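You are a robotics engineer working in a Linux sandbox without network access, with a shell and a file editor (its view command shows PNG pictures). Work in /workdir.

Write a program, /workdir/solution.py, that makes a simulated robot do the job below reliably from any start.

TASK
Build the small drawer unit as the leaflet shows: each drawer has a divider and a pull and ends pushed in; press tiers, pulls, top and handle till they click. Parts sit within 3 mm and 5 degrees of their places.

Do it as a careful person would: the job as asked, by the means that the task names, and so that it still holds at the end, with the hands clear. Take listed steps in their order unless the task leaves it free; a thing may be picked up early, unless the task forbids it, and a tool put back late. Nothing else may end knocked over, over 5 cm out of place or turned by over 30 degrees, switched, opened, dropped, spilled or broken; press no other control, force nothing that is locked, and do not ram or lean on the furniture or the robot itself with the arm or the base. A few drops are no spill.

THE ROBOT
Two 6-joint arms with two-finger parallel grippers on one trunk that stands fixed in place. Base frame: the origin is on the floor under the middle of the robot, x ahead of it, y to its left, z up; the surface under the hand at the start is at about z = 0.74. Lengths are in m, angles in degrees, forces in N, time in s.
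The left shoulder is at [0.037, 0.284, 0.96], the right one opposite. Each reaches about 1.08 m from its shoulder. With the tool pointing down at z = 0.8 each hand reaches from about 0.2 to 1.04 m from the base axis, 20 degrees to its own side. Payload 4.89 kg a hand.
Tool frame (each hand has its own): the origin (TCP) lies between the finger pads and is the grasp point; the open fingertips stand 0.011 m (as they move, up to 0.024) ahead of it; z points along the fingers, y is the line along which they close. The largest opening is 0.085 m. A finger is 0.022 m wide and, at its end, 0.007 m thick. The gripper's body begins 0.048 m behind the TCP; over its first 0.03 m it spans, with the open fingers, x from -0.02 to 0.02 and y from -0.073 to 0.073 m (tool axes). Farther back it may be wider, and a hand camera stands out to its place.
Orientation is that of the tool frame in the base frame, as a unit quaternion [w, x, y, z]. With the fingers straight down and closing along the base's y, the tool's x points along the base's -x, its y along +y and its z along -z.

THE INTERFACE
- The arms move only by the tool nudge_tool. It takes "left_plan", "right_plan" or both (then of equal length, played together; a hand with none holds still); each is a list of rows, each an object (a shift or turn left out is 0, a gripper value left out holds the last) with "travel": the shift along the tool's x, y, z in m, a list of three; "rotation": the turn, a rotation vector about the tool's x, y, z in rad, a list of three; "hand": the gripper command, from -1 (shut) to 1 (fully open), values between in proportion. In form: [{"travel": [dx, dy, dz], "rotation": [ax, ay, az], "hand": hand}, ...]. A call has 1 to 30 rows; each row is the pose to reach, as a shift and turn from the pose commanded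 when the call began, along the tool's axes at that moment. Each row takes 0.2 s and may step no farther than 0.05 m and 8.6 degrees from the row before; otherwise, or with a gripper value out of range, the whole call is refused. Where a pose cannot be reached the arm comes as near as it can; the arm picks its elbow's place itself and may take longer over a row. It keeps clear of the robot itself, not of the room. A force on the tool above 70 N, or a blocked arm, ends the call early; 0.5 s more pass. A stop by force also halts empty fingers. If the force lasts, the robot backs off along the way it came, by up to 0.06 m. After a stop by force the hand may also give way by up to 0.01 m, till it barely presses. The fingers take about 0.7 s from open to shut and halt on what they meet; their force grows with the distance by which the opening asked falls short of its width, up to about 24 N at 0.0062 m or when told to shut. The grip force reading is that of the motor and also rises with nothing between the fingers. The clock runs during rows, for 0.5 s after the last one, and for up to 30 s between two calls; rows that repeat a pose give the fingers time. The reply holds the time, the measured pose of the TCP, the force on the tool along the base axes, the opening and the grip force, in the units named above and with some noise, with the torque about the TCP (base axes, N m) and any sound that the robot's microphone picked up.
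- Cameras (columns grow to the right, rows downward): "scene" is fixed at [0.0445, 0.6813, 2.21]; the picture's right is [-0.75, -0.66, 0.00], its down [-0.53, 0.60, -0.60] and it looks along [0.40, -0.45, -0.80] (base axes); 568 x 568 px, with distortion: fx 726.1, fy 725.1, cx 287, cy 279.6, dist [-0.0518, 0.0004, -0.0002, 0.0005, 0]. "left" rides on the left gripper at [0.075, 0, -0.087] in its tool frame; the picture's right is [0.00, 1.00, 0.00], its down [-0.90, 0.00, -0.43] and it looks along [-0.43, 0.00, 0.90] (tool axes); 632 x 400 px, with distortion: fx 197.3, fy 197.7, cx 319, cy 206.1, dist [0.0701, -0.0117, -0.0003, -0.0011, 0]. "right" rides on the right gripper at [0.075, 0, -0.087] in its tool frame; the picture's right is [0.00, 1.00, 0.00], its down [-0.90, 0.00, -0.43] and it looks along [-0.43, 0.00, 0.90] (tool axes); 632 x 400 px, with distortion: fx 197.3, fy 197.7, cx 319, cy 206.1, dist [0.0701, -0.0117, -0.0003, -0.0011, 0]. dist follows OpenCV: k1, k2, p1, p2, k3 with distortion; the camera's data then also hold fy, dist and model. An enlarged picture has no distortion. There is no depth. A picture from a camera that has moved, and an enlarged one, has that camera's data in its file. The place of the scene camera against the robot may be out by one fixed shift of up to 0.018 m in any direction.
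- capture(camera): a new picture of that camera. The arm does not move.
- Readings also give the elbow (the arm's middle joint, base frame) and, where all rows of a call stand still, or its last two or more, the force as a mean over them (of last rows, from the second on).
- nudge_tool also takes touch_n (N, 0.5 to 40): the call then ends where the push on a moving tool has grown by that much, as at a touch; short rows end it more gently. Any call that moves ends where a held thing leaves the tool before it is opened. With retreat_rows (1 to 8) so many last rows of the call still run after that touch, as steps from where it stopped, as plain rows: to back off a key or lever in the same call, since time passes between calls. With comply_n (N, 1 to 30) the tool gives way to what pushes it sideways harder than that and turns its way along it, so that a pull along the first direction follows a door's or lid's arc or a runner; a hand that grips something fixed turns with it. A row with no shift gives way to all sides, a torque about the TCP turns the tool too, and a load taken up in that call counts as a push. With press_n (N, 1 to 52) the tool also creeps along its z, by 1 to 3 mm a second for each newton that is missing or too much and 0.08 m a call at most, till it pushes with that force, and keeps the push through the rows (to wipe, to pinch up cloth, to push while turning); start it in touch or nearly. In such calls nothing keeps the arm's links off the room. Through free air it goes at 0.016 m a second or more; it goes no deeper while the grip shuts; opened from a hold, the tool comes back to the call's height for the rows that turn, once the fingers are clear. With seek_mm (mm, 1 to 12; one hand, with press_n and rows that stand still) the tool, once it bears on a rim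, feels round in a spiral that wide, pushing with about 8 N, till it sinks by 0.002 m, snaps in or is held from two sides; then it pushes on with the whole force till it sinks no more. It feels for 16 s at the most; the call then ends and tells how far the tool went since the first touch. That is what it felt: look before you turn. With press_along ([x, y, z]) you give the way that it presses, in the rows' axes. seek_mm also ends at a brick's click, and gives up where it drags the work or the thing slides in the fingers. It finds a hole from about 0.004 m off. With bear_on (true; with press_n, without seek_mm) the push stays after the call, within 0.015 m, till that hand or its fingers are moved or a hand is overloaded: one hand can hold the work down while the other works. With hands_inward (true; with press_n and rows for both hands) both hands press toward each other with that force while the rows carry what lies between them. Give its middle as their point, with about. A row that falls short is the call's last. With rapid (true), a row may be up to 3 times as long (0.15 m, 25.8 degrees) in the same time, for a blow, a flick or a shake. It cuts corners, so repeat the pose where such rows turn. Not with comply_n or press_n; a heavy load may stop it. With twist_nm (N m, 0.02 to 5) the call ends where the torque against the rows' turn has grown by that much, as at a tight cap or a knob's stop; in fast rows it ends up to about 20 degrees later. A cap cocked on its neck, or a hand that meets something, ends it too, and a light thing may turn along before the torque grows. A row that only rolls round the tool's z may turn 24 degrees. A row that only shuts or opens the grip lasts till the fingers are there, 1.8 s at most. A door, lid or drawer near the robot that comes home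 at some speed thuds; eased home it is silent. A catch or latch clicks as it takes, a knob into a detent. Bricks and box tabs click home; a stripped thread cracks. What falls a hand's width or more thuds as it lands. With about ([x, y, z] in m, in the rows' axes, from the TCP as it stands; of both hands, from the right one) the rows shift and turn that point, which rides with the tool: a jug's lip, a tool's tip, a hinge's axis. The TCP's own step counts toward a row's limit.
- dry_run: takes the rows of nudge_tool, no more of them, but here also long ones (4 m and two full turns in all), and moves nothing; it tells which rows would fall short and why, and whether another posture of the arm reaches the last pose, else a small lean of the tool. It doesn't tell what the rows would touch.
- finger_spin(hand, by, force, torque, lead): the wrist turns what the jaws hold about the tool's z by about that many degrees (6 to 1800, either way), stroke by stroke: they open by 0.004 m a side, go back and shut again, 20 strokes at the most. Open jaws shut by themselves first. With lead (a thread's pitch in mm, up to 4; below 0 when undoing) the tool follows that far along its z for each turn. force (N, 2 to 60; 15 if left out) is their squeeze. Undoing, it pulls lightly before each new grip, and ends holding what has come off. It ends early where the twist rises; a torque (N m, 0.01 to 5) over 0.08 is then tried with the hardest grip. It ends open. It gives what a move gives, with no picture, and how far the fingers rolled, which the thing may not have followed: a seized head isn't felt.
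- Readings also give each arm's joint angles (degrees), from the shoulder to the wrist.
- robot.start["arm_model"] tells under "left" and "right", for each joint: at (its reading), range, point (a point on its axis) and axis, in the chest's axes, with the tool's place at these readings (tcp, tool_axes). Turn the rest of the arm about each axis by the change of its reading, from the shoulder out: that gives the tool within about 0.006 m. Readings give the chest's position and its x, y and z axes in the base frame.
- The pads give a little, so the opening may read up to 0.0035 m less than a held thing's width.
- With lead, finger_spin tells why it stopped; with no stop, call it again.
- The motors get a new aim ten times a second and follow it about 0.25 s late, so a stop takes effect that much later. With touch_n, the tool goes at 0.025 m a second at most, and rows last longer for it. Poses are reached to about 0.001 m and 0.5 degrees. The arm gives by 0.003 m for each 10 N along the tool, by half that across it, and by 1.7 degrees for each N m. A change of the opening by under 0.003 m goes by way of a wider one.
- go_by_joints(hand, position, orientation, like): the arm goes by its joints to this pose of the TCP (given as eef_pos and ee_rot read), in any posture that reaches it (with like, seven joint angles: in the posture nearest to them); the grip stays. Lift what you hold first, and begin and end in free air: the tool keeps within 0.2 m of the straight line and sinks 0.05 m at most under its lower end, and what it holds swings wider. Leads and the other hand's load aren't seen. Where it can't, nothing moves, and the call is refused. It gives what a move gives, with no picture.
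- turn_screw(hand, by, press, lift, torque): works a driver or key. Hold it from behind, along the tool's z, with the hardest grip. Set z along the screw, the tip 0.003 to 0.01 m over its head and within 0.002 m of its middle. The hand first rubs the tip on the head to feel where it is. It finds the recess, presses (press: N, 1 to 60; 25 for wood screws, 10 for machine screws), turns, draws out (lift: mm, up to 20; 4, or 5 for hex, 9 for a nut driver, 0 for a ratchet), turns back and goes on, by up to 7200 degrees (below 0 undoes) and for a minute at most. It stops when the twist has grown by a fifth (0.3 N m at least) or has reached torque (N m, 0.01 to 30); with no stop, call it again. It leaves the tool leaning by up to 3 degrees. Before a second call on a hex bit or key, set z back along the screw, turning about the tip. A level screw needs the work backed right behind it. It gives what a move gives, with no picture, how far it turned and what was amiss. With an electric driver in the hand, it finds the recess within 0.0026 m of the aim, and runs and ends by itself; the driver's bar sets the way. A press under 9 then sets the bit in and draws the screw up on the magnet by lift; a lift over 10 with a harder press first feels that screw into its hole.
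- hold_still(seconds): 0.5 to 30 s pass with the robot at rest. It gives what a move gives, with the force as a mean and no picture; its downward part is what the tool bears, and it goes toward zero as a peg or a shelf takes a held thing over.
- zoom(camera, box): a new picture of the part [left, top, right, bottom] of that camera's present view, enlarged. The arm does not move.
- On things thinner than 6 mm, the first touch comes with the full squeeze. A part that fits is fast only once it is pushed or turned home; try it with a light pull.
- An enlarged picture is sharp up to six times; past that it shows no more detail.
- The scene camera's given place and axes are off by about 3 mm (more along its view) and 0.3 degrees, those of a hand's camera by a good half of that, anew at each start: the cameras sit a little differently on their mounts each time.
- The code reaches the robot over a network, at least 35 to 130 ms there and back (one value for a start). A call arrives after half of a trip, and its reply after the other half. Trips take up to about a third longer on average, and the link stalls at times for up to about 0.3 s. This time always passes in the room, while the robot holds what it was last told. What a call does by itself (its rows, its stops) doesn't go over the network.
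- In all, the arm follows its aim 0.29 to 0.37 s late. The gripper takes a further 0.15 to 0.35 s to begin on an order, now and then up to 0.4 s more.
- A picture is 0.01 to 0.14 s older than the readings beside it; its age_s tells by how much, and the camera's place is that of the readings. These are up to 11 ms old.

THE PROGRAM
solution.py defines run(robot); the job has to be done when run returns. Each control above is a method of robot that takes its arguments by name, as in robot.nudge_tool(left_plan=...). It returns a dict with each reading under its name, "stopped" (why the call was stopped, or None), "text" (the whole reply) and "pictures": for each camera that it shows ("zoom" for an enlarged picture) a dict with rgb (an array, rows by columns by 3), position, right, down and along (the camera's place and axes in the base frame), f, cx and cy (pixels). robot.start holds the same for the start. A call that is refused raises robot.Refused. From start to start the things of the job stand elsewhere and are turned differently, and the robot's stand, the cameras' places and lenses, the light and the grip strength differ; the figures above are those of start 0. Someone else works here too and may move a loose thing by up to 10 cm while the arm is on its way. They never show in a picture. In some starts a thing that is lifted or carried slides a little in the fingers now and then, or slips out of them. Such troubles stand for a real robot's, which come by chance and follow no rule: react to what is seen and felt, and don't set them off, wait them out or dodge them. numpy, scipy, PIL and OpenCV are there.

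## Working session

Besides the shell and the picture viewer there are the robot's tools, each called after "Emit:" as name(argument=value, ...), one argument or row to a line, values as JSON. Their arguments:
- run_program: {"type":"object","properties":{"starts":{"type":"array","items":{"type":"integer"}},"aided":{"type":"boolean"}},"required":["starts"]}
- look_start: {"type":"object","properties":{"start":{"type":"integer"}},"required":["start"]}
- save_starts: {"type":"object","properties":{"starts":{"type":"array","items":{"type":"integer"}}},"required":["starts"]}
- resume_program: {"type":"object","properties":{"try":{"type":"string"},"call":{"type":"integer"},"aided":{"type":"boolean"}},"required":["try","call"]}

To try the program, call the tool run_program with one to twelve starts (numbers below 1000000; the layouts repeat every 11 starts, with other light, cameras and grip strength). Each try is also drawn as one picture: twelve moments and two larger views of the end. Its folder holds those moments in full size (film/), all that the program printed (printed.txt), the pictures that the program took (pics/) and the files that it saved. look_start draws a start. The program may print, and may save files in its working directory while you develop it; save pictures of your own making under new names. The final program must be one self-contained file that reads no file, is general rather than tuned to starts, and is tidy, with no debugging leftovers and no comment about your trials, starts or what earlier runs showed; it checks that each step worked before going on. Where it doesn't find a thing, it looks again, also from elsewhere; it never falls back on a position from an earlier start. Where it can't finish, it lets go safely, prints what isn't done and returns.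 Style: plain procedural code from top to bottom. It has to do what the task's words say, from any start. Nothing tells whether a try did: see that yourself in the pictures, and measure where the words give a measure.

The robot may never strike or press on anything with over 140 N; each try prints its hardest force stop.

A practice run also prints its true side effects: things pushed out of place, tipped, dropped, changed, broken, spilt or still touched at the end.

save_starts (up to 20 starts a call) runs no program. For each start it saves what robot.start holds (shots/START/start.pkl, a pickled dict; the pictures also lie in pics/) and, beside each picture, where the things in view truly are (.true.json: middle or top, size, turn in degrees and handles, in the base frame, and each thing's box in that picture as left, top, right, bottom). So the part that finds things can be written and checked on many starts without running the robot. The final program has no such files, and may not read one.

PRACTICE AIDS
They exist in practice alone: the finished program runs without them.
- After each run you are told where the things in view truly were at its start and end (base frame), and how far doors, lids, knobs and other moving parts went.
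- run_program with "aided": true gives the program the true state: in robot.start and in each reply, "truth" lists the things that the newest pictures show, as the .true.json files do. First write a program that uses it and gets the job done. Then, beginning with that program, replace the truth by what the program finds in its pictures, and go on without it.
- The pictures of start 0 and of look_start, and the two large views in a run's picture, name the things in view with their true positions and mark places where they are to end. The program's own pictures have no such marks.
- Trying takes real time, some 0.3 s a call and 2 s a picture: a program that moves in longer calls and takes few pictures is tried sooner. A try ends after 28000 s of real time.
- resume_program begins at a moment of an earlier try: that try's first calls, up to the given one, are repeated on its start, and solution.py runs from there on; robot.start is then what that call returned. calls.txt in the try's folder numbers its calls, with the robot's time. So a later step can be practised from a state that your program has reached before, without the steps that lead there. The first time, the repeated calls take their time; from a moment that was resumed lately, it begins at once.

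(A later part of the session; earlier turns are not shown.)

Emit:
run_program(
  starts=[0,1,2,3,4,5,6,7,8,9,10],
)

```text
start 0: the program ran to its end; ended at 11 s after 12 calls; force stops 0; side effects: none; picture: runs/007_start0/film.png
truly, at the start (base frame, m): grey tier middle [0.856, -0.133, 0.765], turned 89.0 degrees; frosted drawer middle [0.709, -0.208, 0.758], turned -89.0 degrees; drawer divider middle [0.822, 0.253, 0.761], turned -94.0 degrees; frosted drawer middle [0.731, -0.409, 0.758], turned -36.0 degrees; drawer divider middle [0.857, 0.25, 0.761], turned -94.0 degrees; frosted drawer middle [0.885, -0.324, 0.758], turned 175.0 degrees; drawer divider middle [0.892, 0.248, 0.761], turned -94.0 degrees; purple tier middle [0.699, 0.245, 0.765], turned 116.0 degrees; yellow tier middle [0.687, -0.035, 0.765], turned -18.0 degrees; top tray middle [0.879, 0.099, 0.748], turned 98.0 degrees; carry handle middle [0.929, 0.245, 0.767], turned -94.0 degrees; drawer pull middle [0.955, -0.478, 0.749], turned -18.0 degrees; drawer pull middle [0.968, -0.369, 0.749], turned -72.0 degrees; drawer pull middle [1.016, -0.222, 0.749], turned -178.0 degrees; boxwood sprig middle [0.667, 0.387, 0.771], turned -90.0 degrees; boxwood sprig middle [0.721, 0.387, 0.771], turned -90.0 degrees
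truly, at the end (base frame, m): grey tier middle [0.856, -0.133, 0.765], turned 89.0 degrees; frosted drawer middle [0.709, -0.208, 0.758], turned -89.0 degrees; drawer divider middle [0.822, 0.253, 0.761], turned -94.0 degrees; frosted drawer middle [0.731, -0.409, 0.758], turned -36.0 degrees; drawer divider middle [0.857, 0.25, 0.761], turned -94.0 degrees; frosted drawer middle [0.885, -0.324, 0.758], turned 175.0 degrees; drawer divider middle [0.892, 0.248, 0.761], turned -94.0 degrees; purple tier middle [0.699, 0.245, 0.765], turned 116.0 degrees; yellow tier middle [0.687, -0.035, 0.765], turned -18.0 degrees; top tray middle [0.879, 0.099, 0.748], turned 98.0 degrees; carry handle middle [0.929, 0.245, 0.767], turned -94.0 degrees; drawer pull middle [0.955, -0.478, 0.749], turned -18.0 degrees; drawer pull middle [0.968, -0.369, 0.749], turned -72.0 degrees; drawer pull middle [1.016, -0.222, 0.749], turned -178.0 degrees; beech parts holder middle [0.877, 0.249, 0.748], turned -94.0 degrees; yellow grass sprig middle [0.775, 0.387, 0.771], turned -90.0 degrees
{'left': {'base': array([0.06, 0.42, 0.96]), 'aside': np.float64(-0.13402794), 'upper': np.float64(0.42503416439249453), 'fore': np.float64(0.39195904040005064), 'link': np.float64(0.10004708869968315), 'hand': np.float64(0.24200000081570625)}, 'right': {'base': array([ 0.06, -0.42,  0.96]), 'aside': np.float64(0.13398573), 'upper': np.float64(0.4249882365371881), 'fore': np.float64(0.39193633392358446), 'link': np.float64(0.09995299790684271), 'hand': np.float64(0.24211001284216008)}}
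(np.float64(0.07898793660465586), np.float64(-14.247549851757052), array([[0.332106  , 0.35090677, 1.27912144],
       [0.7117321 , 0.25451202, 1.26415585],
       [0.67874646, 0.12460653, 1.26415585],
       [0.775716  , 0.099984  , 1.26439903],
       [0.775916  , 0.099784  , 1.16439943]])) [14.2, 41.4, 0.0, 50.7, 92.2, 89.9, 14.3] [0.3329, 0.3453, 1.2771]
(np.float64(0.1434475984405179), np.float64(-10.632738478516515), array([[ 0.26980974, -0.45982454,  1.32743554],
       [ 0.649946  , -0.53197921,  1.2649518 ],
       [ 0.67493206, -0.40034383,  1.2649518 ],
       [ 0.77313108, -0.41898325,  1.26530759],
       [ 0.77353128, -0.41878365,  1.16530859]])) [-10.8, 30.1, 0.0, 69.0, 99.4, 89.8, -10.7] [0.2706, -0.4534, 1.3285]

start 1: the program ran to its end; ended at 12 s after 12 calls; force stops 0; side effects: none; picture: runs/007_start1/film.png
truly, at the start (base frame, m): grey tier middle [0.909, -0.115, 0.765], turned -79.0 degrees; frosted drawer middle [0.718, -0.18, 0.758], turned -161.0 degrees; drawer divider middle [0.855, 0.232, 0.761], turned -76.0 degrees; frosted drawer middle [0.71, -0.41, 0.758], turned 78.0 degrees; drawer divider middle [0.889, 0.24, 0.761], turned -76.0 degrees; frosted drawer middle [0.934, -0.249, 0.758], turned -87.0 degrees; drawer divider middle [0.923, 0.249, 0.761], turned -76.0 degrees; purple tier middle [0.719, 0.232, 0.765], turned -52.0 degrees; yellow tier middle [0.711, 0.026, 0.765], turned -32.0 degrees; top tray middle [0.908, 0.062, 0.748], turned 25.0 degrees; carry handle middle [0.959, 0.257, 0.767], turned -76.0 degrees; drawer pull middle [0.923, -0.393, 0.749], turned 91.0 degrees; drawer pull middle [0.863, -0.435, 0.749], turned 165.0 degrees; drawer pull middle [0.991, -0.393, 0.749],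 turned -9.0 degrees; boxwood sprig middle [0.667, 0.387, 0.771], turned -90.0 degrees; boxwood sprig middle [0.721, 0.387, 0.771], turned -90.0 degrees
truly, at the end (base frame, m): grey tier middle [0.909, -0.115, 0.765], turned -79.0 degrees; frosted drawer middle [0.718, -0.18, 0.758], turned -161.0 degrees; drawer divider middle [0.855, 0.232, 0.761], turned -76.0 degrees; frosted drawer middle [0.71, -0.41, 0.758], turned 78.0 degrees; drawer divider middle [0.889, 0.24, 0.761], turned -76.0 degrees; frosted drawer middle [0.934, -0.249, 0.758], turned -87.0 degrees; drawer divider middle [0.923, 0.249, 0.761], turned -76.0 degrees; purple tier middle [0.719, 0.232, 0.765], turned -52.0 degrees; yellow tier middle [0.711, 0.026, 0.765], turned -32.0 degrees; top tray middle [0.908, 0.062, 0.748], turned 25.0 degrees; carry handle middle [0.959, 0.257, 0.767], turned -76.0 degrees; drawer pull middle [0.923, -0.393, 0.749], turned 91.0 degrees; drawer pull middle [0.863, -0.435, 0.749], turned 165.0 degrees; drawer pull middle [0.991, -0.393, 0.749], turned -9.0 degrees; beech parts holder middle [0.908, 0.245, 0.748], turned -76.0 degrees; yellow grass sprig middle [0.775, 0.387, 0.771], turned -90.0 degrees
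{'left': {'base': array([0.06  , 0.42  , 0.9601]), 'aside': np.float64(-0.13401295999999996), 'upper': np.float64(0.4249504747303244), 'fore': np.float64(0.39202211554520905), 'link': np.float64(0.09997662665184048), 'hand': np.float64(0.24204000904370687)}, 'right': {'base': array([ 0.06  , -0.42  ,  0.9601]), 'aside': np.float64(0.1340188), 'upper': np.float64(0.42501535724975026), 'fore': np.float64(0.39198742227824995), 'link': np.float64(0.10002333007656482), 'hand': np.float64(0.24201000682515805)}}
(np.float64(0.0793398184198385), np.float64(-14.234674986006302), array([[0.33344807, 0.35121218, 1.27802656],
       [0.71325392, 0.25566929, 1.26069415],
       [0.68056056, 0.12570538, 1.26069415],
       [0.77751641, 0.10131544, 1.26083904],
       [0.7777162 , 0.10151564, 1.16083944]])) [14.1, 41.6, 0.0, 50.9, 92.5, 90.1, 14.2] [0.3298, 0.3458, 1.2788]
(np.float64(0.14331115034191688), np.float64(-10.917600107567754), array([[ 0.27053647, -0.46060968,  1.32706499],
       [ 0.65040446, -0.53388116,  1.26393229],
       [ 0.67578703, -0.40228799,  1.26393229],
       [ 0.774     , -0.42123196,  1.26400807],
       [ 0.774     , -0.42163196,  1.16400887]])) [-10.9, 30.3, 0.0, 68.9, 99.3, 90.2, -10.9] [0.272, -0.4552, 1.327]

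start 2: the program ran to its end; ended at 10 s after 12 calls; force stops 0; side effects: none; picture: runs/007_start2/film.png
truly, at the start (base frame, m): grey tier middle [0.803, -0.103, 0.765], turned 172.0 degrees; frosted drawer middle [0.752, -0.294, 0.758], turned 40.0 degrees; drawer divider middle [0.868, 0.234, 0.761], turned -83.0 degrees; frosted drawer middle [0.752, -0.449, 0.758], turned -74.0 degrees; drawer divider middle [0.903, 0.238, 0.761], turned -83.0 degrees; frosted drawer middle [0.964, -0.106, 0.758], turned 113.0 degrees; drawer divider middle [0.938, 0.242, 0.761], turned -83.0 degrees; purple tier middle [0.748, 0.268, 0.765], turned -168.0 degrees; yellow tier middle [0.778, 0.096, 0.765], turned -86.0 degrees; top tray middle [0.989, 0.061, 0.748], turned -100.0 degrees; carry handle middle [0.974, 0.246, 0.767], turned -83.0 degrees; drawer pull middle [0.879, -0.226, 0.749], turned 53.0 degrees; drawer pull middle [0.96, -0.258, 0.749], turned 125.0 degrees; drawer pull middle [0.866, -0.311, 0.749], turned 149.0 degrees; boxwood sprig middle [0.717, 0.387, 0.771], turned -90.0 degrees; boxwood sprig middle [0.771, 0.387, 0.771], turned -90.0 degrees
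truly, at the end (base frame, m): grey tier middle [0.803, -0.103, 0.765], turned 172.0 degrees; frosted drawer middle [0.752, -0.294, 0.758], turned 40.0 degrees; drawer divider middle [0.868, 0.234, 0.761], turned -83.0 degrees; frosted drawer middle [0.752, -0.449, 0.758], turned -74.0 degrees; drawer divider middle [0.903, 0.238, 0.761], turned -83.0 degrees; frosted drawer middle [0.964, -0.106, 0.758], turned 113.0 degrees; drawer divider middle [0.938, 0.242, 0.761], turned -83.0 degrees; purple tier middle [0.748, 0.268, 0.765], turned -168.0 degrees; yellow tier middle [0.778, 0.096, 0.765], turned -86.0 degrees; top tray middle [0.989, 0.061, 0.748], turned -100.0 degrees; carry handle middle [0.974, 0.246, 0.767], turned -83.0 degrees; drawer pull middle [0.879, -0.226, 0.749], turned 53.0 degrees; drawer pull middle [0.96, -0.258, 0.749], turned 125.0 degrees; drawer pull middle [0.866, -0.311, 0.749], turned 149.0 degrees; beech parts holder middle [0.923, 0.24, 0.748], turned -83.0 degrees; boxwood sprig middle [0.771, 0.387, 0.771], turned -90.0 degrees
{'left': {'base': array([0.06, 0.42, 0.96]), 'aside': np.float64(-0.13403439999999994), 'upper': np.float64(0.4250437274295123), 'fore': np.float64(0.39205660305272816), 'link': np.float64(0.10003710937147958), 'hand': np.float64(0.2420200024438333)}, 'right': {'base': array([ 0.06, -0.42,  0.96]), 'aside': np.float64(0.13398720999999997), 'upper': np.float64(0.42498154787628317), 'fore': np.float64(0.3920419745356137), 'link': np.float64(0.10001640326356848), 'hand': np.float64(0.2420000051782247)}}
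(np.float64(0.0830005285676022), np.float64(-14.266771563511728), array([[0.32872158, 0.35166826, 1.2821516 ],
       [0.70821243, 0.2551696 , 1.26257908],
       [0.67518076, 0.12526915, 1.26257908],
       [0.77213192, 0.10061596, 1.26291758],
       [0.77253192, 0.10081596, 1.16291858]])) [14.3, 40.7, 0.0, 52.1, 93.0, 90.1, 14.2] [0.3255, 0.3475, 1.2808]
(np.float64(0.14447210370597618), np.float64(-10.651680326643064), array([[ 0.27099861, -0.46012183,  1.32671398],
       [ 0.65073036, -0.53232863,  1.26123966],
       [ 0.67575982, -0.40069999,  1.26123966],
       [ 0.77401552, -0.41938351,  1.26139904],
       [ 0.77421572, -0.41918372,  1.16139944]])) [-10.8, 30.4, 0.0, 69.1, 99.6, 89.9, -10.7] [0.2716, -0.454, 1.3288]

start 3: the program ran to its end; ended at 10 s after 12 calls; force stops 0; side effects: none; picture: runs/007_start3/film.png
truly, at the start (base frame, m): grey tier middle [0.873, -0.08, 0.765], turned -99.0 degrees; frosted drawer middle [0.692, -0.124, 0.758], turned 155.0 degrees; drawer divider middle [0.822, 0.212, 0.761], turned -89.0 degrees; frosted drawer middle [0.879, -0.438, 0.758], turned 74.0 degrees; drawer divider middle [0.857, 0.212, 0.761], turned -89.0 degrees; frosted drawer middle [0.855, -0.294, 0.758], turned 87.0 degrees; drawer divider middle [0.892, 0.213, 0.761], turned -89.0 degrees; purple tier middle [0.71, 0.24, 0.765], turned 5.0 degrees; yellow tier middle [0.671, 0.056, 0.765], turned -15.0 degrees; top tray middle [0.852, 0.081, 0.748], turned 92.0 degrees; carry handle middle [0.929, 0.214, 0.767], turned -89.0 degrees; drawer pull middle [0.703, -0.417, 0.749], turned -56.0 degrees; drawer pull middle [0.726, -0.344, 0.749], turned -167.0 degrees; drawer pull middle [0.991, -0.318, 0.749], turned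 -114.0 degrees; yellow grass sprig middle [0.667, 0.453, 0.771], turned -90.0 degrees; thumb nut middle [0.667, 0.62, 0.75], turned 180.0 degrees
truly, at the end (base frame, m): grey tier middle [0.873, -0.08, 0.765], turned -99.0 degrees; frosted drawer middle [0.692, -0.124, 0.758], turned 155.0 degrees; drawer divider middle [0.822, 0.212, 0.761], turned -89.0 degrees; frosted drawer middle [0.879, -0.438, 0.758], turned 74.0 degrees; drawer divider middle [0.857, 0.212, 0.761], turned -89.0 degrees; frosted drawer middle [0.855, -0.294, 0.758], turned 87.0 degrees; drawer divider middle [0.892, 0.213, 0.761], turned -89.0 degrees; purple tier middle [0.71, 0.24, 0.765], turned 5.0 degrees; yellow tier middle [0.671, 0.056, 0.765], turned -15.0 degrees; top tray middle [0.852, 0.081, 0.748], turned 92.0 degrees; carry handle middle [0.929, 0.214, 0.767], turned -89.0 degrees; drawer pull middle [0.703, -0.417, 0.749], turned -56.0 degrees; drawer pull middle [0.726, -0.344, 0.749], turned -167.0 degrees; drawer pull middle [0.991, -0.318, 0.749], turned -114.0 degrees; beech parts holder middle [0.877, 0.213, 0.748], turned -89.0 degrees; yellow grass sprig middle [0.775, 0.387, 0.771], turned -90.0 degrees
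{'left': {'base': array([0.0599, 0.4197, 0.9602]), 'aside': np.float64(-0.13397458999999995), 'upper': np.float64(0.42502162778382124), 'fore': np.float64(0.39192450634015374), 'link': np.float64(0.1000335065185818), 'hand': np.float64(0.24207008840420793)}, 'right': {'base': array([ 0.0599, -0.4203,  0.9602]), 'aside': np.float64(0.13394286), 'upper': np.float64(0.42497005949675976), 'fore': np.float64(0.3919432973125468), 'link': np.float64(0.10009385363358199), 'hand': np.float64(0.24210001850132357)}}
(np.float64(0.081344089595353), np.float64(-14.139824009844924), array([[0.33101306, 0.35140088, 1.28031923],
       [0.71062573, 0.25576841, 1.26151848],
       [0.67789726, 0.1258529 , 1.26151848],
       [0.7749    , 0.10141586, 1.2614696 ],
       [0.7749    , 0.10161586, 1.1614698 ]])) [14.2, 41.1, 0.0, 51.6, 92.7, 90.1, 14.2] [0.3292, 0.3447, 1.2782]
(np.float64(0.1437917515103193), np.float64(-10.68742877384044), array([[ 0.27101278, -0.46014261,  1.32686539],
       [ 0.6509183 , -0.53184091,  1.26243946],
       [ 0.67575838, -0.40022153,  1.26243946],
       [ 0.7741158 , -0.4187842 ,  1.26259905],
       [ 0.7743158 , -0.4185842 ,  1.16259945]])) [-10.7, 30.4, 0.0, 69.1, 99.5, 89.9, -10.7] [0.2732, -0.4534, 1.3246]

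start 4: the program ran to its end; ended at 8 s after 12 calls; force stops 0; side effects: none; picture: runs/007_start4/film.png
truly, at the start (base frame, m): grey tier middle [0.915, -0.142, 0.765], turned -105.0 degrees; frosted drawer middle [0.705, -0.255, 0.758], turned -28.0 degrees; drawer divider middle [0.867, 0.235, 0.761], turned -105.0 degrees; frosted drawer middle [0.777, -0.422, 0.758], turned -6.0 degrees; drawer divider middle [0.901, 0.226, 0.761], turned -105.0 degrees; frosted drawer middle [0.916, -0.283, 0.758], turned -86.0 degrees; drawer divider middle [0.935, 0.217, 0.761], turned -105.0 degrees; purple tier middle [0.698, 0.131, 0.765], turned -22.0 degrees; yellow tier middle [0.692, -0.075, 0.765], turned 39.0 degrees; top tray middle [0.895, 0.028, 0.748], turned 173.0 degrees; carry handle middle [0.981, 0.221, 0.776], turned -136.0 degrees; drawer pull middle [1.066, -0.31, 0.749], turned -92.0 degrees; drawer pull middle [0.898, -0.396, 0.749], turned 56.0 degrees; drawer pull middle [0.664, -0.466, 0.749], turned -36.0 degrees; boxwood sprig middle [0.667, 0.387, 0.771], turned -90.0 degrees; boxwood sprig middle [0.721, 0.387, 0.771], turned -90.0 degrees
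truly, at the end (base frame, m): grey tier middle [0.915, -0.142, 0.765], turned -105.0 degrees; frosted drawer middle [0.705, -0.255, 0.758], turned -28.0 degrees; drawer divider middle [0.867, 0.235, 0.761], turned -105.0 degrees; frosted drawer middle [0.777, -0.422, 0.758], turned -6.0 degrees; drawer divider middle [0.901, 0.226, 0.761], turned -105.0 degrees; frosted drawer middle [0.916, -0.283, 0.758], turned -86.0 degrees; drawer divider middle [0.935, 0.217, 0.761], turned -105.0 degrees; purple tier middle [0.698, 0.131, 0.765], turned -22.0 degrees; yellow tier middle [0.692, -0.075, 0.765], turned 39.0 degrees; top tray middle [0.895, 0.028, 0.748], turned 173.0 degrees; carry handle middle [0.981, 0.221, 0.776], turned -136.0 degrees; drawer pull middle [1.066, -0.31, 0.749], turned -92.0 degrees; drawer pull middle [0.898, -0.396, 0.749], turned 56.0 degrees; drawer pull middle [0.664, -0.466, 0.749], turned -36.0 degrees; beech parts holder middle [0.92, 0.221, 0.748], turned -105.0 degrees; boxwood sprig middle [0.721, 0.387, 0.771], turned -90.0 degrees
{'left': {'base': array([0.0599, 0.42  , 0.96  ]), 'aside': np.float64(-0.13401152999999996), 'upper': np.float64(0.4250362880693673), 'fore': np.float64(0.3920609262356564), 'link': np.float64(0.09999390577597873), 'hand': np.float64(0.24202999351125515)}, 'right': {'base': array([ 0.0599, -0.42  ,  0.96  ]), 'aside': np.float64(0.13402912), 'upper': np.float64(0.4250205875030856), 'fore': np.float64(0.3920263877084939), 'link': np.float64(0.09993656388344156), 'hand': np.float64(0.24200001735352938)}}
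(np.float64(0.08170273928944716), np.float64(-14.27885434065405), array([[0.33005863, 0.35124218, 1.28084657],
       [0.70958121, 0.25465024, 1.26228928],
       [0.67652779, 0.12477891, 1.26228928],
       [0.77343188, 0.10011594, 1.26262757],
       [0.77383188, 0.10031594, 1.16262857]])) [14.3, 41.0, 0.0, 51.6, 92.8, 90.2, 14.3] [0.3305, 0.3434, 1.2813]
(np.float64(0.14348957454400957), np.float64(-10.791057479070647), array([[ 0.27288106, -0.46059459,  1.32555936],
       [ 0.65248601, -0.53294801,  1.25960665],
       [ 0.67758045, -0.40128908,  1.25960665],
       [ 0.77574801, -0.42      ,  1.26019566],
       [ 0.77634801, -0.42      ,  1.16019746]])) [-10.8, 30.7, 0.0, 69.0, 99.9, 89.9, -10.8] [0.2746, -0.452, 1.3249]

start 5: the program ran to its end; ended at 8 s after 12 calls; force stops 0; side effects: none; picture: runs/007_start5/film.png
truly, at the start (base frame, m): grey tier middle [0.701, -0.099, 0.765], turned -75.0 degrees; frosted drawer middle [0.689, -0.264, 0.758], turned -91.0 degrees; drawer divider middle [0.84, 0.255, 0.761], turned -109.0 degrees; frosted drawer middle [0.73, -0.409, 0.758], turned -93.0 degrees; drawer divider middle [0.874, 0.244, 0.761], turned -109.0 degrees; frosted drawer middle [0.922, -0.136, 0.758], turned -104.0 degrees; drawer divider middle [0.907, 0.232, 0.761], turned -109.0 degrees; purple tier middle [0.702, 0.262, 0.765], turned 124.0 degrees; yellow tier middle [0.711, 0.077, 0.765], turned -88.0 degrees; top tray middle [0.917, 0.053, 0.748], turned 27.0 degrees; carry handle middle [0.942, 0.22, 0.767], turned -109.0 degrees; drawer pull middle [0.857, -0.347, 0.749], turned -113.0 degrees; drawer pull middle [0.986, -0.263, 0.749], turned 68.0 degrees; drawer pull middle [0.897, -0.282, 0.749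], turned -148.0 degrees; boxwood sprig middle [0.667, 0.387, 0.771], turned -90.0 degrees; boxwood sprig middle [0.721, 0.387, 0.771], turned -90.0 degrees
truly, at the end (base frame, m): grey tier middle [0.701, -0.099, 0.765], turned -75.0 degrees; frosted drawer middle [0.689, -0.264, 0.758], turned -91.0 degrees; drawer divider middle [0.84, 0.255, 0.761], turned -109.0 degrees; frosted drawer middle [0.73, -0.409, 0.758], turned -93.0 degrees; drawer divider middle [0.874, 0.244, 0.761], turned -109.0 degrees; frosted drawer middle [0.922, -0.136, 0.758], turned -104.0 degrees; drawer divider middle [0.907, 0.232, 0.761], turned -109.0 degrees; purple tier middle [0.702, 0.262, 0.765], turned 124.0 degrees; yellow tier middle [0.711, 0.077, 0.765], turned -88.0 degrees; top tray middle [0.917, 0.053, 0.748], turned 27.0 degrees; carry handle middle [0.942, 0.22, 0.767], turned -109.0 degrees; drawer pull middle [0.857, -0.347, 0.749], turned -113.0 degrees; drawer pull middle [0.986, -0.263, 0.749], turned 68.0 degrees; drawer pull middle [0.897, -0.282, 0.749], turned -148.0 degrees; beech parts holder middle [0.892, 0.237, 0.748], turned -109.0 degrees; yellow grass sprig middle [0.775, 0.387, 0.771], turned -90.0 degrees
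{'left': {'base': array([0.0599, 0.42  , 0.9601]), 'aside': np.float64(-0.13399834), 'upper': np.float64(0.4249534464696389), 'fore': np.float64(0.39202298398397034), 'link': np.float64(0.09996708477725837), 'hand': np.float64(0.24210000375840432)}, 'right': {'base': array([ 0.0599, -0.42  ,  0.9601]), 'aside': np.float64(0.1340256), 'upper': np.float64(0.42497103352770216), 'fore': np.float64(0.3920216956865015), 'link': np.float64(0.09994770191302767), 'hand': np.float64(0.24201000292287975)}}
(np.float64(0.08271125672535962), np.float64(-14.074732817743994), array([[0.32961018, 0.35238035, 1.28145562],
       [0.70936979, 0.25716996, 1.26146475],
       [0.6767833 , 0.12719429, 1.26146475],
       [0.77374741, 0.1028842 , 1.26209516],
       [0.77434741, 0.1026842 , 1.16209716]])) [14.1, 40.9, 0.0, 52.0, 93.2, 89.9, 14.1] [0.3259, 0.3478, 1.2833]
(np.float64(0.14576660470082614), np.float64(-10.830994285407701), array([[ 0.27031859, -0.46025853,  1.32711996],
       [ 0.64967973, -0.53284014,  1.26005248],
       [ 0.67486547, -0.40120222,  1.26005248],
       [ 0.77303196, -0.41998402,  1.26040758],
       [ 0.77343196, -0.41978402,  1.16040858]])) [-10.8, 30.3, 0.0, 69.5, 99.9, 89.9, -10.8] [0.2718, -0.4547, 1.3286]

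start 6: the program ran to its end; ended at 11 s after 12 calls; force stops 0; side effects: none; picture: runs/007_start6/film.png
truly, at the start (base frame, m): grey tier middle [0.883, -0.127, 0.765], turned -99.0 degrees; frosted drawer middle [0.708, -0.289, 0.758], turned -81.0 degrees; drawer divider middle [0.838, 0.203, 0.761], turned -80.0 degrees; frosted drawer middle [0.851, -0.435, 0.758], turned 81.0 degrees; drawer divider middle [0.873, 0.209, 0.761], turned -80.0 degrees; frosted drawer middle [0.923, -0.285, 0.758], turned -93.0 degrees; drawer divider middle [0.907, 0.215, 0.761], turned -80.0 degrees; purple tier middle [0.715, 0.07, 0.765], turned 73.0 degrees; yellow tier middle [0.702, -0.115, 0.765], turned 61.0 degrees; top tray middle [0.953, 0.031, 0.748], turned -95.0 degrees; carry handle middle [0.944, 0.221, 0.767], turned -80.0 degrees; drawer pull middle [0.996, -0.368, 0.749], turned 169.0 degrees; drawer pull middle [0.722, -0.445, 0.749], turned -28.0 degrees; drawer pull middle [0.661, -0.384, 0.749], turned 141.0 degrees; boxwood sprig middle [0.667, 0.387, 0.771], turned -90.0 degrees; boxwood sprig middle [0.721, 0.387, 0.771], turned -90.0 degrees
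truly, at the end (base frame, m): grey tier middle [0.883, -0.127, 0.765], turned -99.0 degrees; frosted drawer middle [0.708, -0.289, 0.758], turned -81.0 degrees; drawer divider middle [0.838, 0.203, 0.761], turned -80.0 degrees; frosted drawer middle [0.851, -0.435, 0.758], turned 81.0 degrees; drawer divider middle [0.873, 0.209, 0.761], turned -80.0 degrees; frosted drawer middle [0.923, -0.285, 0.758], turned -93.0 degrees; drawer divider middle [0.907, 0.215, 0.761], turned -80.0 degrees; purple tier middle [0.715, 0.07, 0.765], turned 73.0 degrees; yellow tier middle [0.702, -0.115, 0.765], turned 61.0 degrees; top tray middle [0.953, 0.031, 0.748], turned -95.0 degrees; carry handle middle [0.944, 0.221, 0.767], turned -80.0 degrees; drawer pull middle [0.996, -0.368, 0.749], turned 169.0 degrees; drawer pull middle [0.722, -0.445, 0.749], turned -28.0 degrees; drawer pull middle [0.661, -0.384, 0.749], turned 141.0 degrees; beech parts holder middle [0.893, 0.212, 0.748], turned -80.0 degrees; yellow grass sprig middle [0.775, 0.387, 0.771], turned -90.0 degrees
{'left': {'base': array([0.0599, 0.4199, 0.9603]), 'aside': np.float64(-0.13398809999999994), 'upper': np.float64(0.4249664462480133), 'fore': np.float64(0.39202133842178755), 'link': np.float64(0.10001370087533548), 'hand': np.float64(0.2420000031077907)}, 'right': {'base': array([ 0.0599, -0.4201,  0.9603]), 'aside': np.float64(0.13394245999999999), 'upper': np.float64(0.42498872221053285), 'fore': np.float64(0.3919662993120132), 'link': np.float64(0.1000589009385805), 'hand': np.float64(0.242050129004442)}}
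(np.float64(0.0825148499490288), np.float64(-14.356319662804333), array([[0.33032498, 0.35068495, 1.2807311 ],
       [0.70956534, 0.2536187 , 1.25985962],
       [0.67634216, 0.12381488, 1.25985962],
       [0.773232  , 0.099016  , 1.26019758],
       [0.773632  , 0.099216  , 1.16019858]])) [14.4, 41.1, 0.0, 51.9, 93.1, 90.2, 14.4] [0.329, 0.3436, 1.2791]
(np.float64(0.14341978404896805), np.float64(-10.53629744470407), array([[ 0.27110645, -0.46025824,  1.32689865],
       [ 0.6510155 , -0.53249315,  1.26295485],
       [ 0.67603473, -0.40090812,  1.26295485],
       [ 0.77433181, -0.41959806,  1.26334819],
       [ 0.7747318 , -0.41959886,  1.16334899]])) [-10.8, 30.4, 0.0, 68.9, 99.4, 89.9, -10.6] [0.2743, -0.4512, 1.3239]

start 7: the program ran to its end; ended at 8 s after 12 calls; force stops 0; side effects: none; picture: runs/007_start7/film.png
truly, at the start (base frame, m): grey tier middle [0.868, -0.141, 0.765], turned -90.0 degrees; frosted drawer middle [0.702, -0.116, 0.758], turned 92.0 degrees; drawer divider middle [0.866, 0.197, 0.761], turned -75.0 degrees; frosted drawer middle [0.699, -0.423, 0.758], turned -100.0 degrees; drawer divider middle [0.9, 0.206, 0.761], turned -75.0 degrees; frosted drawer middle [0.872, -0.3, 0.758], turned 84.0 degrees; drawer divider middle [0.934, 0.215, 0.761], turned -75.0 degrees; purple tier middle [0.709, 0.198, 0.765], turned -94.0 degrees; yellow tier middle [0.728, 0.04, 0.765], turned -86.0 degrees; top tray middle [0.908, 0.035, 0.748], turned 32.0 degrees; carry handle middle [0.969, 0.225, 0.767], turned -75.0 degrees; drawer pull middle [0.921, -0.388, 0.749], turned -170.0 degrees; drawer pull middle [0.715, -0.331, 0.749], turned -167.0 degrees; drawer pull middle [1.001, -0.216, 0.749], turned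 -104.0 degrees; boxwood sprig middle [0.667, 0.387, 0.771], turned -90.0 degrees; boxwood sprig middle [0.721, 0.387, 0.771], turned -90.0 degrees
truly, at the end (base frame, m): grey tier middle [0.868, -0.141, 0.765], turned -90.0 degrees; frosted drawer middle [0.702, -0.116, 0.758], turned 92.0 degrees; drawer divider middle [0.866, 0.197, 0.761], turned -75.0 degrees; frosted drawer middle [0.699, -0.423, 0.758], turned -100.0 degrees; drawer divider middle [0.9, 0.206, 0.761], turned -75.0 degrees; frosted drawer middle [0.872, -0.3, 0.758], turned 84.0 degrees; drawer divider middle [0.934, 0.215, 0.761], turned -75.0 degrees; purple tier middle [0.709, 0.198, 0.765], turned -94.0 degrees; yellow tier middle [0.728, 0.04, 0.765], turned -86.0 degrees; top tray middle [0.908, 0.035, 0.748], turned 32.0 degrees; carry handle middle [0.969, 0.225, 0.767], turned -75.0 degrees; drawer pull middle [0.921, -0.388, 0.749], turned -170.0 degrees; drawer pull middle [0.715, -0.331, 0.749], turned -167.0 degrees; beech parts holder middle [0.919, 0.211, 0.748], turned -75.0 degrees; yellow grass sprig middle [0.775, 0.387, 0.771], turned -90.0 degrees; yellow grass sprig middle [0.829, 0.387, 0.771], turned -90.0 degrees
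{'left': {'base': array([0.0598, 0.42  , 0.9599]), 'aside': np.float64(-0.1339654), 'upper': np.float64(0.42497433675412055), 'fore': np.float64(0.39195356713731916), 'link': np.float64(0.10000834033155219), 'hand': np.float64(0.24204006380596826)}, 'right': {'base': array([ 0.0598, -0.42  ,  0.9599]), 'aside': np.float64(0.13402797999999996), 'upper': np.float64(0.4249657774455181), 'fore': np.float64(0.3920512409265873), 'link': np.float64(0.0999193119381864), 'hand': np.float64(0.24211000136054817)}}
(np.float64(0.08009786389909779), np.float64(-14.255837243194303), array([[0.33187017, 0.35087398, 1.2789652 ],
       [0.71137652, 0.2544512 , 1.26149598],
       [0.6783875 , 0.12461109, 1.26149598],
       [0.77531592, 0.09998408, 1.2617391 ],
       [0.77551592, 0.09978408, 1.1617395 ]])) [14.3, 41.3, 0.0, 51.3, 92.7, 89.9, 14.3] [0.3263, 0.346, 1.2801]
(np.float64(0.14488329506496167), np.float64(-10.878457848350022), array([[ 0.26992168, -0.46038396,  1.32707016],
       [ 0.6495461 , -0.5333452 ,  1.26175451],
       [ 0.67484241, -0.40172607,  1.26175451],
       [ 0.77296315, -0.42058421,  1.26250177],
       [ 0.77376314, -0.42038422,  1.16250517]])) [-10.9, 30.2, 0.0, 69.5, 100.1, 89.8, -10.9] [0.271, -0.4513, 1.3291]

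start 8: the program ran to its end; ended at 9 s after 12 calls; force stops 0; side effects: none; picture: runs/007_start8/film.png
truly, at the start (base frame, m): grey tier middle [0.896, -0.171, 0.765], turned -91.0 degrees; frosted drawer middle [0.737, -0.243, 0.758], turned 80.0 degrees; drawer divider middle [0.865, 0.134, 0.761], turned -99.0 degrees; frosted drawer middle [0.713, -0.485, 0.758], turned 174.0 degrees; drawer divider middle [0.9, 0.129, 0.761], turned -99.0 degrees; frosted drawer middle [0.952, -0.325, 0.758], turned 8.0 degrees; drawer divider middle [0.935, 0.124, 0.761], turned -99.0 degrees; purple tier middle [0.742, 0.206, 0.765], turned 113.0 degrees; yellow tier middle [0.754, -0.026, 0.765], turned 80.0 degrees; top tray middle [1.015, -0.016, 0.748], turned -5.0 degrees; carry handle middle [0.971, 0.118, 0.767], turned -99.0 degrees; drawer pull middle [0.874, -0.47, 0.749], turned 69.0 degrees; drawer pull middle [0.885, -0.524, 0.749], turned -125.0 degrees; drawer pull middle [0.85, -0.369, 0.749], turned 53.0 degrees; boxwood sprig middle [0.717, 0.337, 0.771], turned -90.0 degrees; boxwood sprig middle [0.771, 0.337, 0.771], turned -90.0 degrees
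truly, at the end (base frame, m): grey tier middle [0.896, -0.171, 0.765], turned -91.0 degrees; frosted drawer middle [0.737, -0.243, 0.758], turned 80.0 degrees; drawer divider middle [0.865, 0.134, 0.761], turned -99.0 degrees; frosted drawer middle [0.713, -0.485, 0.758], turned 174.0 degrees; drawer divider middle [0.9, 0.129, 0.761], turned -99.0 degrees; frosted drawer middle [0.952, -0.325, 0.758], turned 8.0 degrees; drawer divider middle [0.935, 0.124, 0.761], turned -99.0 degrees; purple tier middle [0.742, 0.206, 0.765], turned 113.0 degrees; yellow tier middle [0.754, -0.026, 0.765], turned 80.0 degrees; top tray middle [1.015, -0.016, 0.748], turned -5.0 degrees; carry handle middle [0.971, 0.118, 0.767], turned -99.0 degrees; drawer pull middle [0.874, -0.47, 0.749], turned 69.0 degrees; drawer pull middle [0.885, -0.524, 0.749], turned -125.0 degrees; drawer pull middle [0.85, -0.369, 0.749], turned 53.0 degrees; beech parts holder middle [0.92, 0.126, 0.748], turned -99.0 degrees; boxwood sprig middle [0.771, 0.337, 0.771], turned -90.0 degrees
{'left': {'base': array([0.0601, 0.4199, 0.9598]), 'aside': np.float64(-0.13403227999999998), 'upper': np.float64(0.42505474253484526), 'fore': np.float64(0.3920398560347896), 'link': np.float64(0.09994279932780238), 'hand': np.float64(0.24199002056200755)}, 'right': {'base': array([ 0.0601, -0.4201,  0.9598]), 'aside': np.float64(0.13397566), 'upper': np.float64(0.4249850649189415), 'fore': np.float64(0.39196363087657693), 'link': np.float64(0.10004839842547945), 'hand': np.float64(0.24200000365626154)}}
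(np.float64(0.08032685280878415), np.float64(-14.231348640254494), array([[0.33194731, 0.35095391, 1.27920102],
       [0.71157448, 0.25467262, 1.2616404 ],
       [0.67862435, 0.12475365, 1.2616404 ],
       [0.7755    , 0.10018398, 1.26168954],
       [0.7755    , 0.09998398, 1.16168974]])) [14.3, 41.3, 0.0, 51.2, 92.6, 89.9, 14.2] [0.3298, 0.347, 1.2772]
(np.float64(0.14287226630090155), np.float64(-10.760456933104637), array([[ 0.27293682, -0.46054899,  1.32541821],
       [ 0.65271303, -0.5327243 ,  1.26063982],
       [ 0.67772698, -0.40110447,  1.26063982],
       [ 0.776016  , -0.419784  ,  1.26079904],
       [ 0.776216  , -0.419584  ,  1.16079944]])) [-10.8, 30.7, 0.0, 68.9, 99.7, 89.9, -10.7] [0.2746, -0.4537, 1.3277]

start 9: the program ran to its end; ended at 11 s after 12 calls; force stops 0; side effects: none; picture: runs/007_start9/film.png
truly, at the start (base frame, m): grey tier middle [0.873, -0.124, 0.765], turned -85.0 degrees; frosted drawer middle [0.668, -0.256, 0.758], turned 174.0 degrees; drawer divider middle [0.81, 0.227, 0.761], turned -79.0 degrees; frosted drawer middle [0.775, -0.413, 0.758], turned -114.0 degrees; drawer divider middle [0.844, 0.233, 0.761], turned -79.0 degrees; frosted drawer middle [0.947, -0.266, 0.758], turned -93.0 degrees; drawer divider middle [0.879, 0.24, 0.761], turned -79.0 degrees; purple tier middle [0.678, 0.179, 0.765], turned 26.0 degrees; yellow tier middle [0.688, -0.097, 0.765], turned 4.0 degrees; top tray middle [0.867, 0.05, 0.748], turned -151.0 degrees; carry handle middle [0.924, 0.238, 0.776], turned -100.0 degrees; drawer pull middle [1.123, -0.372, 0.749], turned 34.0 degrees; drawer pull middle [0.972, -0.399, 0.749], turned 47.0 degrees; drawer pull middle [0.844, -0.3, 0.749],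 turned -72.0 degrees; boxwood sprig middle [0.667, 0.387, 0.771], turned -90.0 degrees
truly, at the end (base frame, m): grey tier middle [0.873, -0.124, 0.765], turned -85.0 degrees; frosted drawer middle [0.668, -0.256, 0.758], turned 174.0 degrees; drawer divider middle [0.81, 0.227, 0.761], turned -79.0 degrees; frosted drawer middle [0.775, -0.413, 0.758], turned -114.0 degrees; drawer divider middle [0.844, 0.233, 0.761], turned -79.0 degrees; frosted drawer middle [0.947, -0.266, 0.758], turned -93.0 degrees; drawer divider middle [0.879, 0.24, 0.761], turned -79.0 degrees; purple tier middle [0.678, 0.179, 0.765], turned 26.0 degrees; yellow tier middle [0.688, -0.097, 0.765], turned 4.0 degrees; top tray middle [0.867, 0.05, 0.748], turned -151.0 degrees; carry handle middle [0.924, 0.238, 0.776], turned -100.0 degrees; drawer pull middle [1.123, -0.372, 0.749], turned 34.0 degrees; drawer pull middle [0.972, -0.399, 0.749], turned 47.0 degrees; drawer pull middle [0.844, -0.3, 0.749], turned -72.0 degrees; beech parts holder middle [0.864, 0.237, 0.748], turned -79.0 degrees; yellow grass sprig middle [0.775, 0.387, 0.771], turned -90.0 degrees
{'left': {'base': array([0.06  , 0.42  , 0.9599]), 'aside': np.float64(-0.13398493999999994), 'upper': np.float64(0.4250423419750925), 'fore': np.float64(0.39202874428844936), 'link': np.float64(0.09993299575435903), 'hand': np.float64(0.24210004049660389)}, 'right': {'base': array([ 0.06  , -0.42  ,  0.9599]), 'aside': np.float64(0.13402271999999998), 'upper': np.float64(0.424984345130533), 'fore': np.float64(0.3920295268713915), 'link': np.float64(0.10004529060358111), 'hand': np.float64(0.24210144660134125)}}
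(np.float64(0.0814066942867292), np.float64(-14.20337683727468), array([[0.33082434, 0.35087673, 1.28011422],
       [0.71023859, 0.25403775, 1.26131069],
       [0.67710348, 0.12421469, 1.26131069],
       [0.7739316 , 0.09950097, 1.2616981 ],
       [0.7743316 , 0.09950057, 1.1616989 ]])) [14.3, 41.2, 0.0, 51.6, 93.0, 90.1, 14.3] [0.3275, 0.3449, 1.2782]
(np.float64(0.14297066343104248), np.float64(-10.592801893163067), array([[ 0.27110556, -0.45948151,  1.32662516],
       [ 0.65145378, -0.53061523,  1.26367778],
       [ 0.67609188, -0.39887665,  1.26367778],
       [ 0.7744316 , -0.4172684 ,  1.26399757],
       [ 0.7748316 , -0.4168684 ,  1.16399917]])) [-10.6, 30.4, 0.0, 68.9, 99.4, 89.8, -10.5] [0.2733, -0.4512, 1.3256]

start 10: the program ran to its end; ended at 12 s after 12 calls; force stops 0; side effects: none; picture: runs/007_start10/film.png
truly, at the start (base frame, m): grey tier middle [0.866, -0.099, 0.765], turned -98.0 degrees; frosted drawer middle [0.69, -0.252, 0.758], turned -84.0 degrees; drawer divider middle [0.83, 0.212, 0.761], turned -95.0 degrees; frosted drawer middle [0.745, -0.392, 0.758], turned -168.0 degrees; drawer divider middle [0.865, 0.209, 0.761], turned -95.0 degrees; frosted drawer middle [0.903, -0.292, 0.758], turned 147.0 degrees; drawer divider middle [0.9, 0.206, 0.761], turned -95.0 degrees; purple tier middle [0.7, 0.127, 0.765], turned 111.0 degrees; yellow tier middle [0.69, -0.045, 0.765], turned 83.0 degrees; top tray middle [0.873, 0.062, 0.748], turned -95.0 degrees; carry handle middle [0.937, 0.203, 0.767], turned -95.0 degrees; drawer pull middle [0.693, -0.16, 0.749], turned 168.0 degrees; drawer pull middle [0.93, -0.434, 0.749], turned 172.0 degrees; drawer pull middle [1.024, -0.472, 0.749],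 turned -156.0 degrees; yellow grass sprig middle [0.667, 0.453, 0.771], turned -90.0 degrees; thumb nut middle [0.667, 0.62, 0.75], turned 180.0 degrees
truly, at the end (base frame, m): grey tier middle [0.866, -0.099, 0.765], turned -98.0 degrees; frosted drawer middle [0.69, -0.252, 0.758], turned -84.0 degrees; drawer divider middle [0.83, 0.212, 0.761], turned -95.0 degrees; frosted drawer middle [0.745, -0.392, 0.758], turned -168.0 degrees; drawer divider middle [0.865, 0.209, 0.761], turned -95.0 degrees; frosted drawer middle [0.903, -0.292, 0.758], turned 147.0 degrees; drawer divider middle [0.9, 0.206, 0.761], turned -95.0 degrees; purple tier middle [0.7, 0.127, 0.765], turned 111.0 degrees; yellow tier middle [0.69, -0.045, 0.765], turned 83.0 degrees; top tray middle [0.873, 0.062, 0.748], turned -95.0 degrees; carry handle middle [0.937, 0.203, 0.767], turned -95.0 degrees; drawer pull middle [0.693, -0.16, 0.749], turned 168.0 degrees; drawer pull middle [0.93, -0.434, 0.749], turned 172.0 degrees; drawer pull middle [1.024, -0.472, 0.749], turned -156.0 degrees; beech parts holder middle [0.885, 0.207, 0.748], turned -95.0 degrees; yellow grass sprig middle [0.775, 0.387, 0.771], turned -90.0 degrees
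{'left': {'base': array([0.06  , 0.4199, 0.9599]), 'aside': np.float64(-0.13402965999999997), 'upper': np.float64(0.4250168447005526), 'fore': np.float64(0.3920216513915724), 'link': np.float64(0.09998421733687561), 'hand': np.float64(0.2420500599045722)}, 'right': {'base': array([ 0.06  , -0.4201,  0.9599]), 'aside': np.float64(0.13401684), 'upper': np.float64(0.424969815675007), 'fore': np.float64(0.3919759784732057), 'link': np.float64(0.10001725705116904), 'hand': np.float64(0.24200999684856936)}}
(np.float64(0.08038835144033007), np.float64(-14.152091240796807), array([[0.33189894, 0.35134136, 1.27929004],
       [0.71163601, 0.2555916 , 1.2616063 ],
       [0.67886643, 0.12562967, 1.2616063 ],
       [0.7758159 , 0.1011841 , 1.26184909],
       [0.7760159 , 0.1009841 , 1.16184949]])) [14.2, 41.3, 0.0, 51.3, 92.8, 89.9, 14.2] [0.3307, 0.3435, 1.2761]
(np.float64(0.14336117482964428), np.float64(-10.713302006736928), array([[ 0.27139083, -0.46053057,  1.32634049],
       [ 0.65120498, -0.53317375,  1.2622363 ],
       [ 0.67638068, -0.40154283,  1.2622363 ],
       [ 0.77461695, -0.42033148,  1.26250758],
       [ 0.77481655, -0.42073168,  1.16250858]])) [-10.9, 30.4, 0.0, 69.0, 99.6, 90.1, -10.8] [0.2726, -0.4521, 1.3229]
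```

```bash
cd /workdir; ls runs
```

```text
002_start1
003_start1
004_start1
005_start1
006_start1
007_start0
007_start1
007_start10
007_start2
007_start3
007_start4
007_start5
007_start6
007_start7
007_start8
007_start9
```

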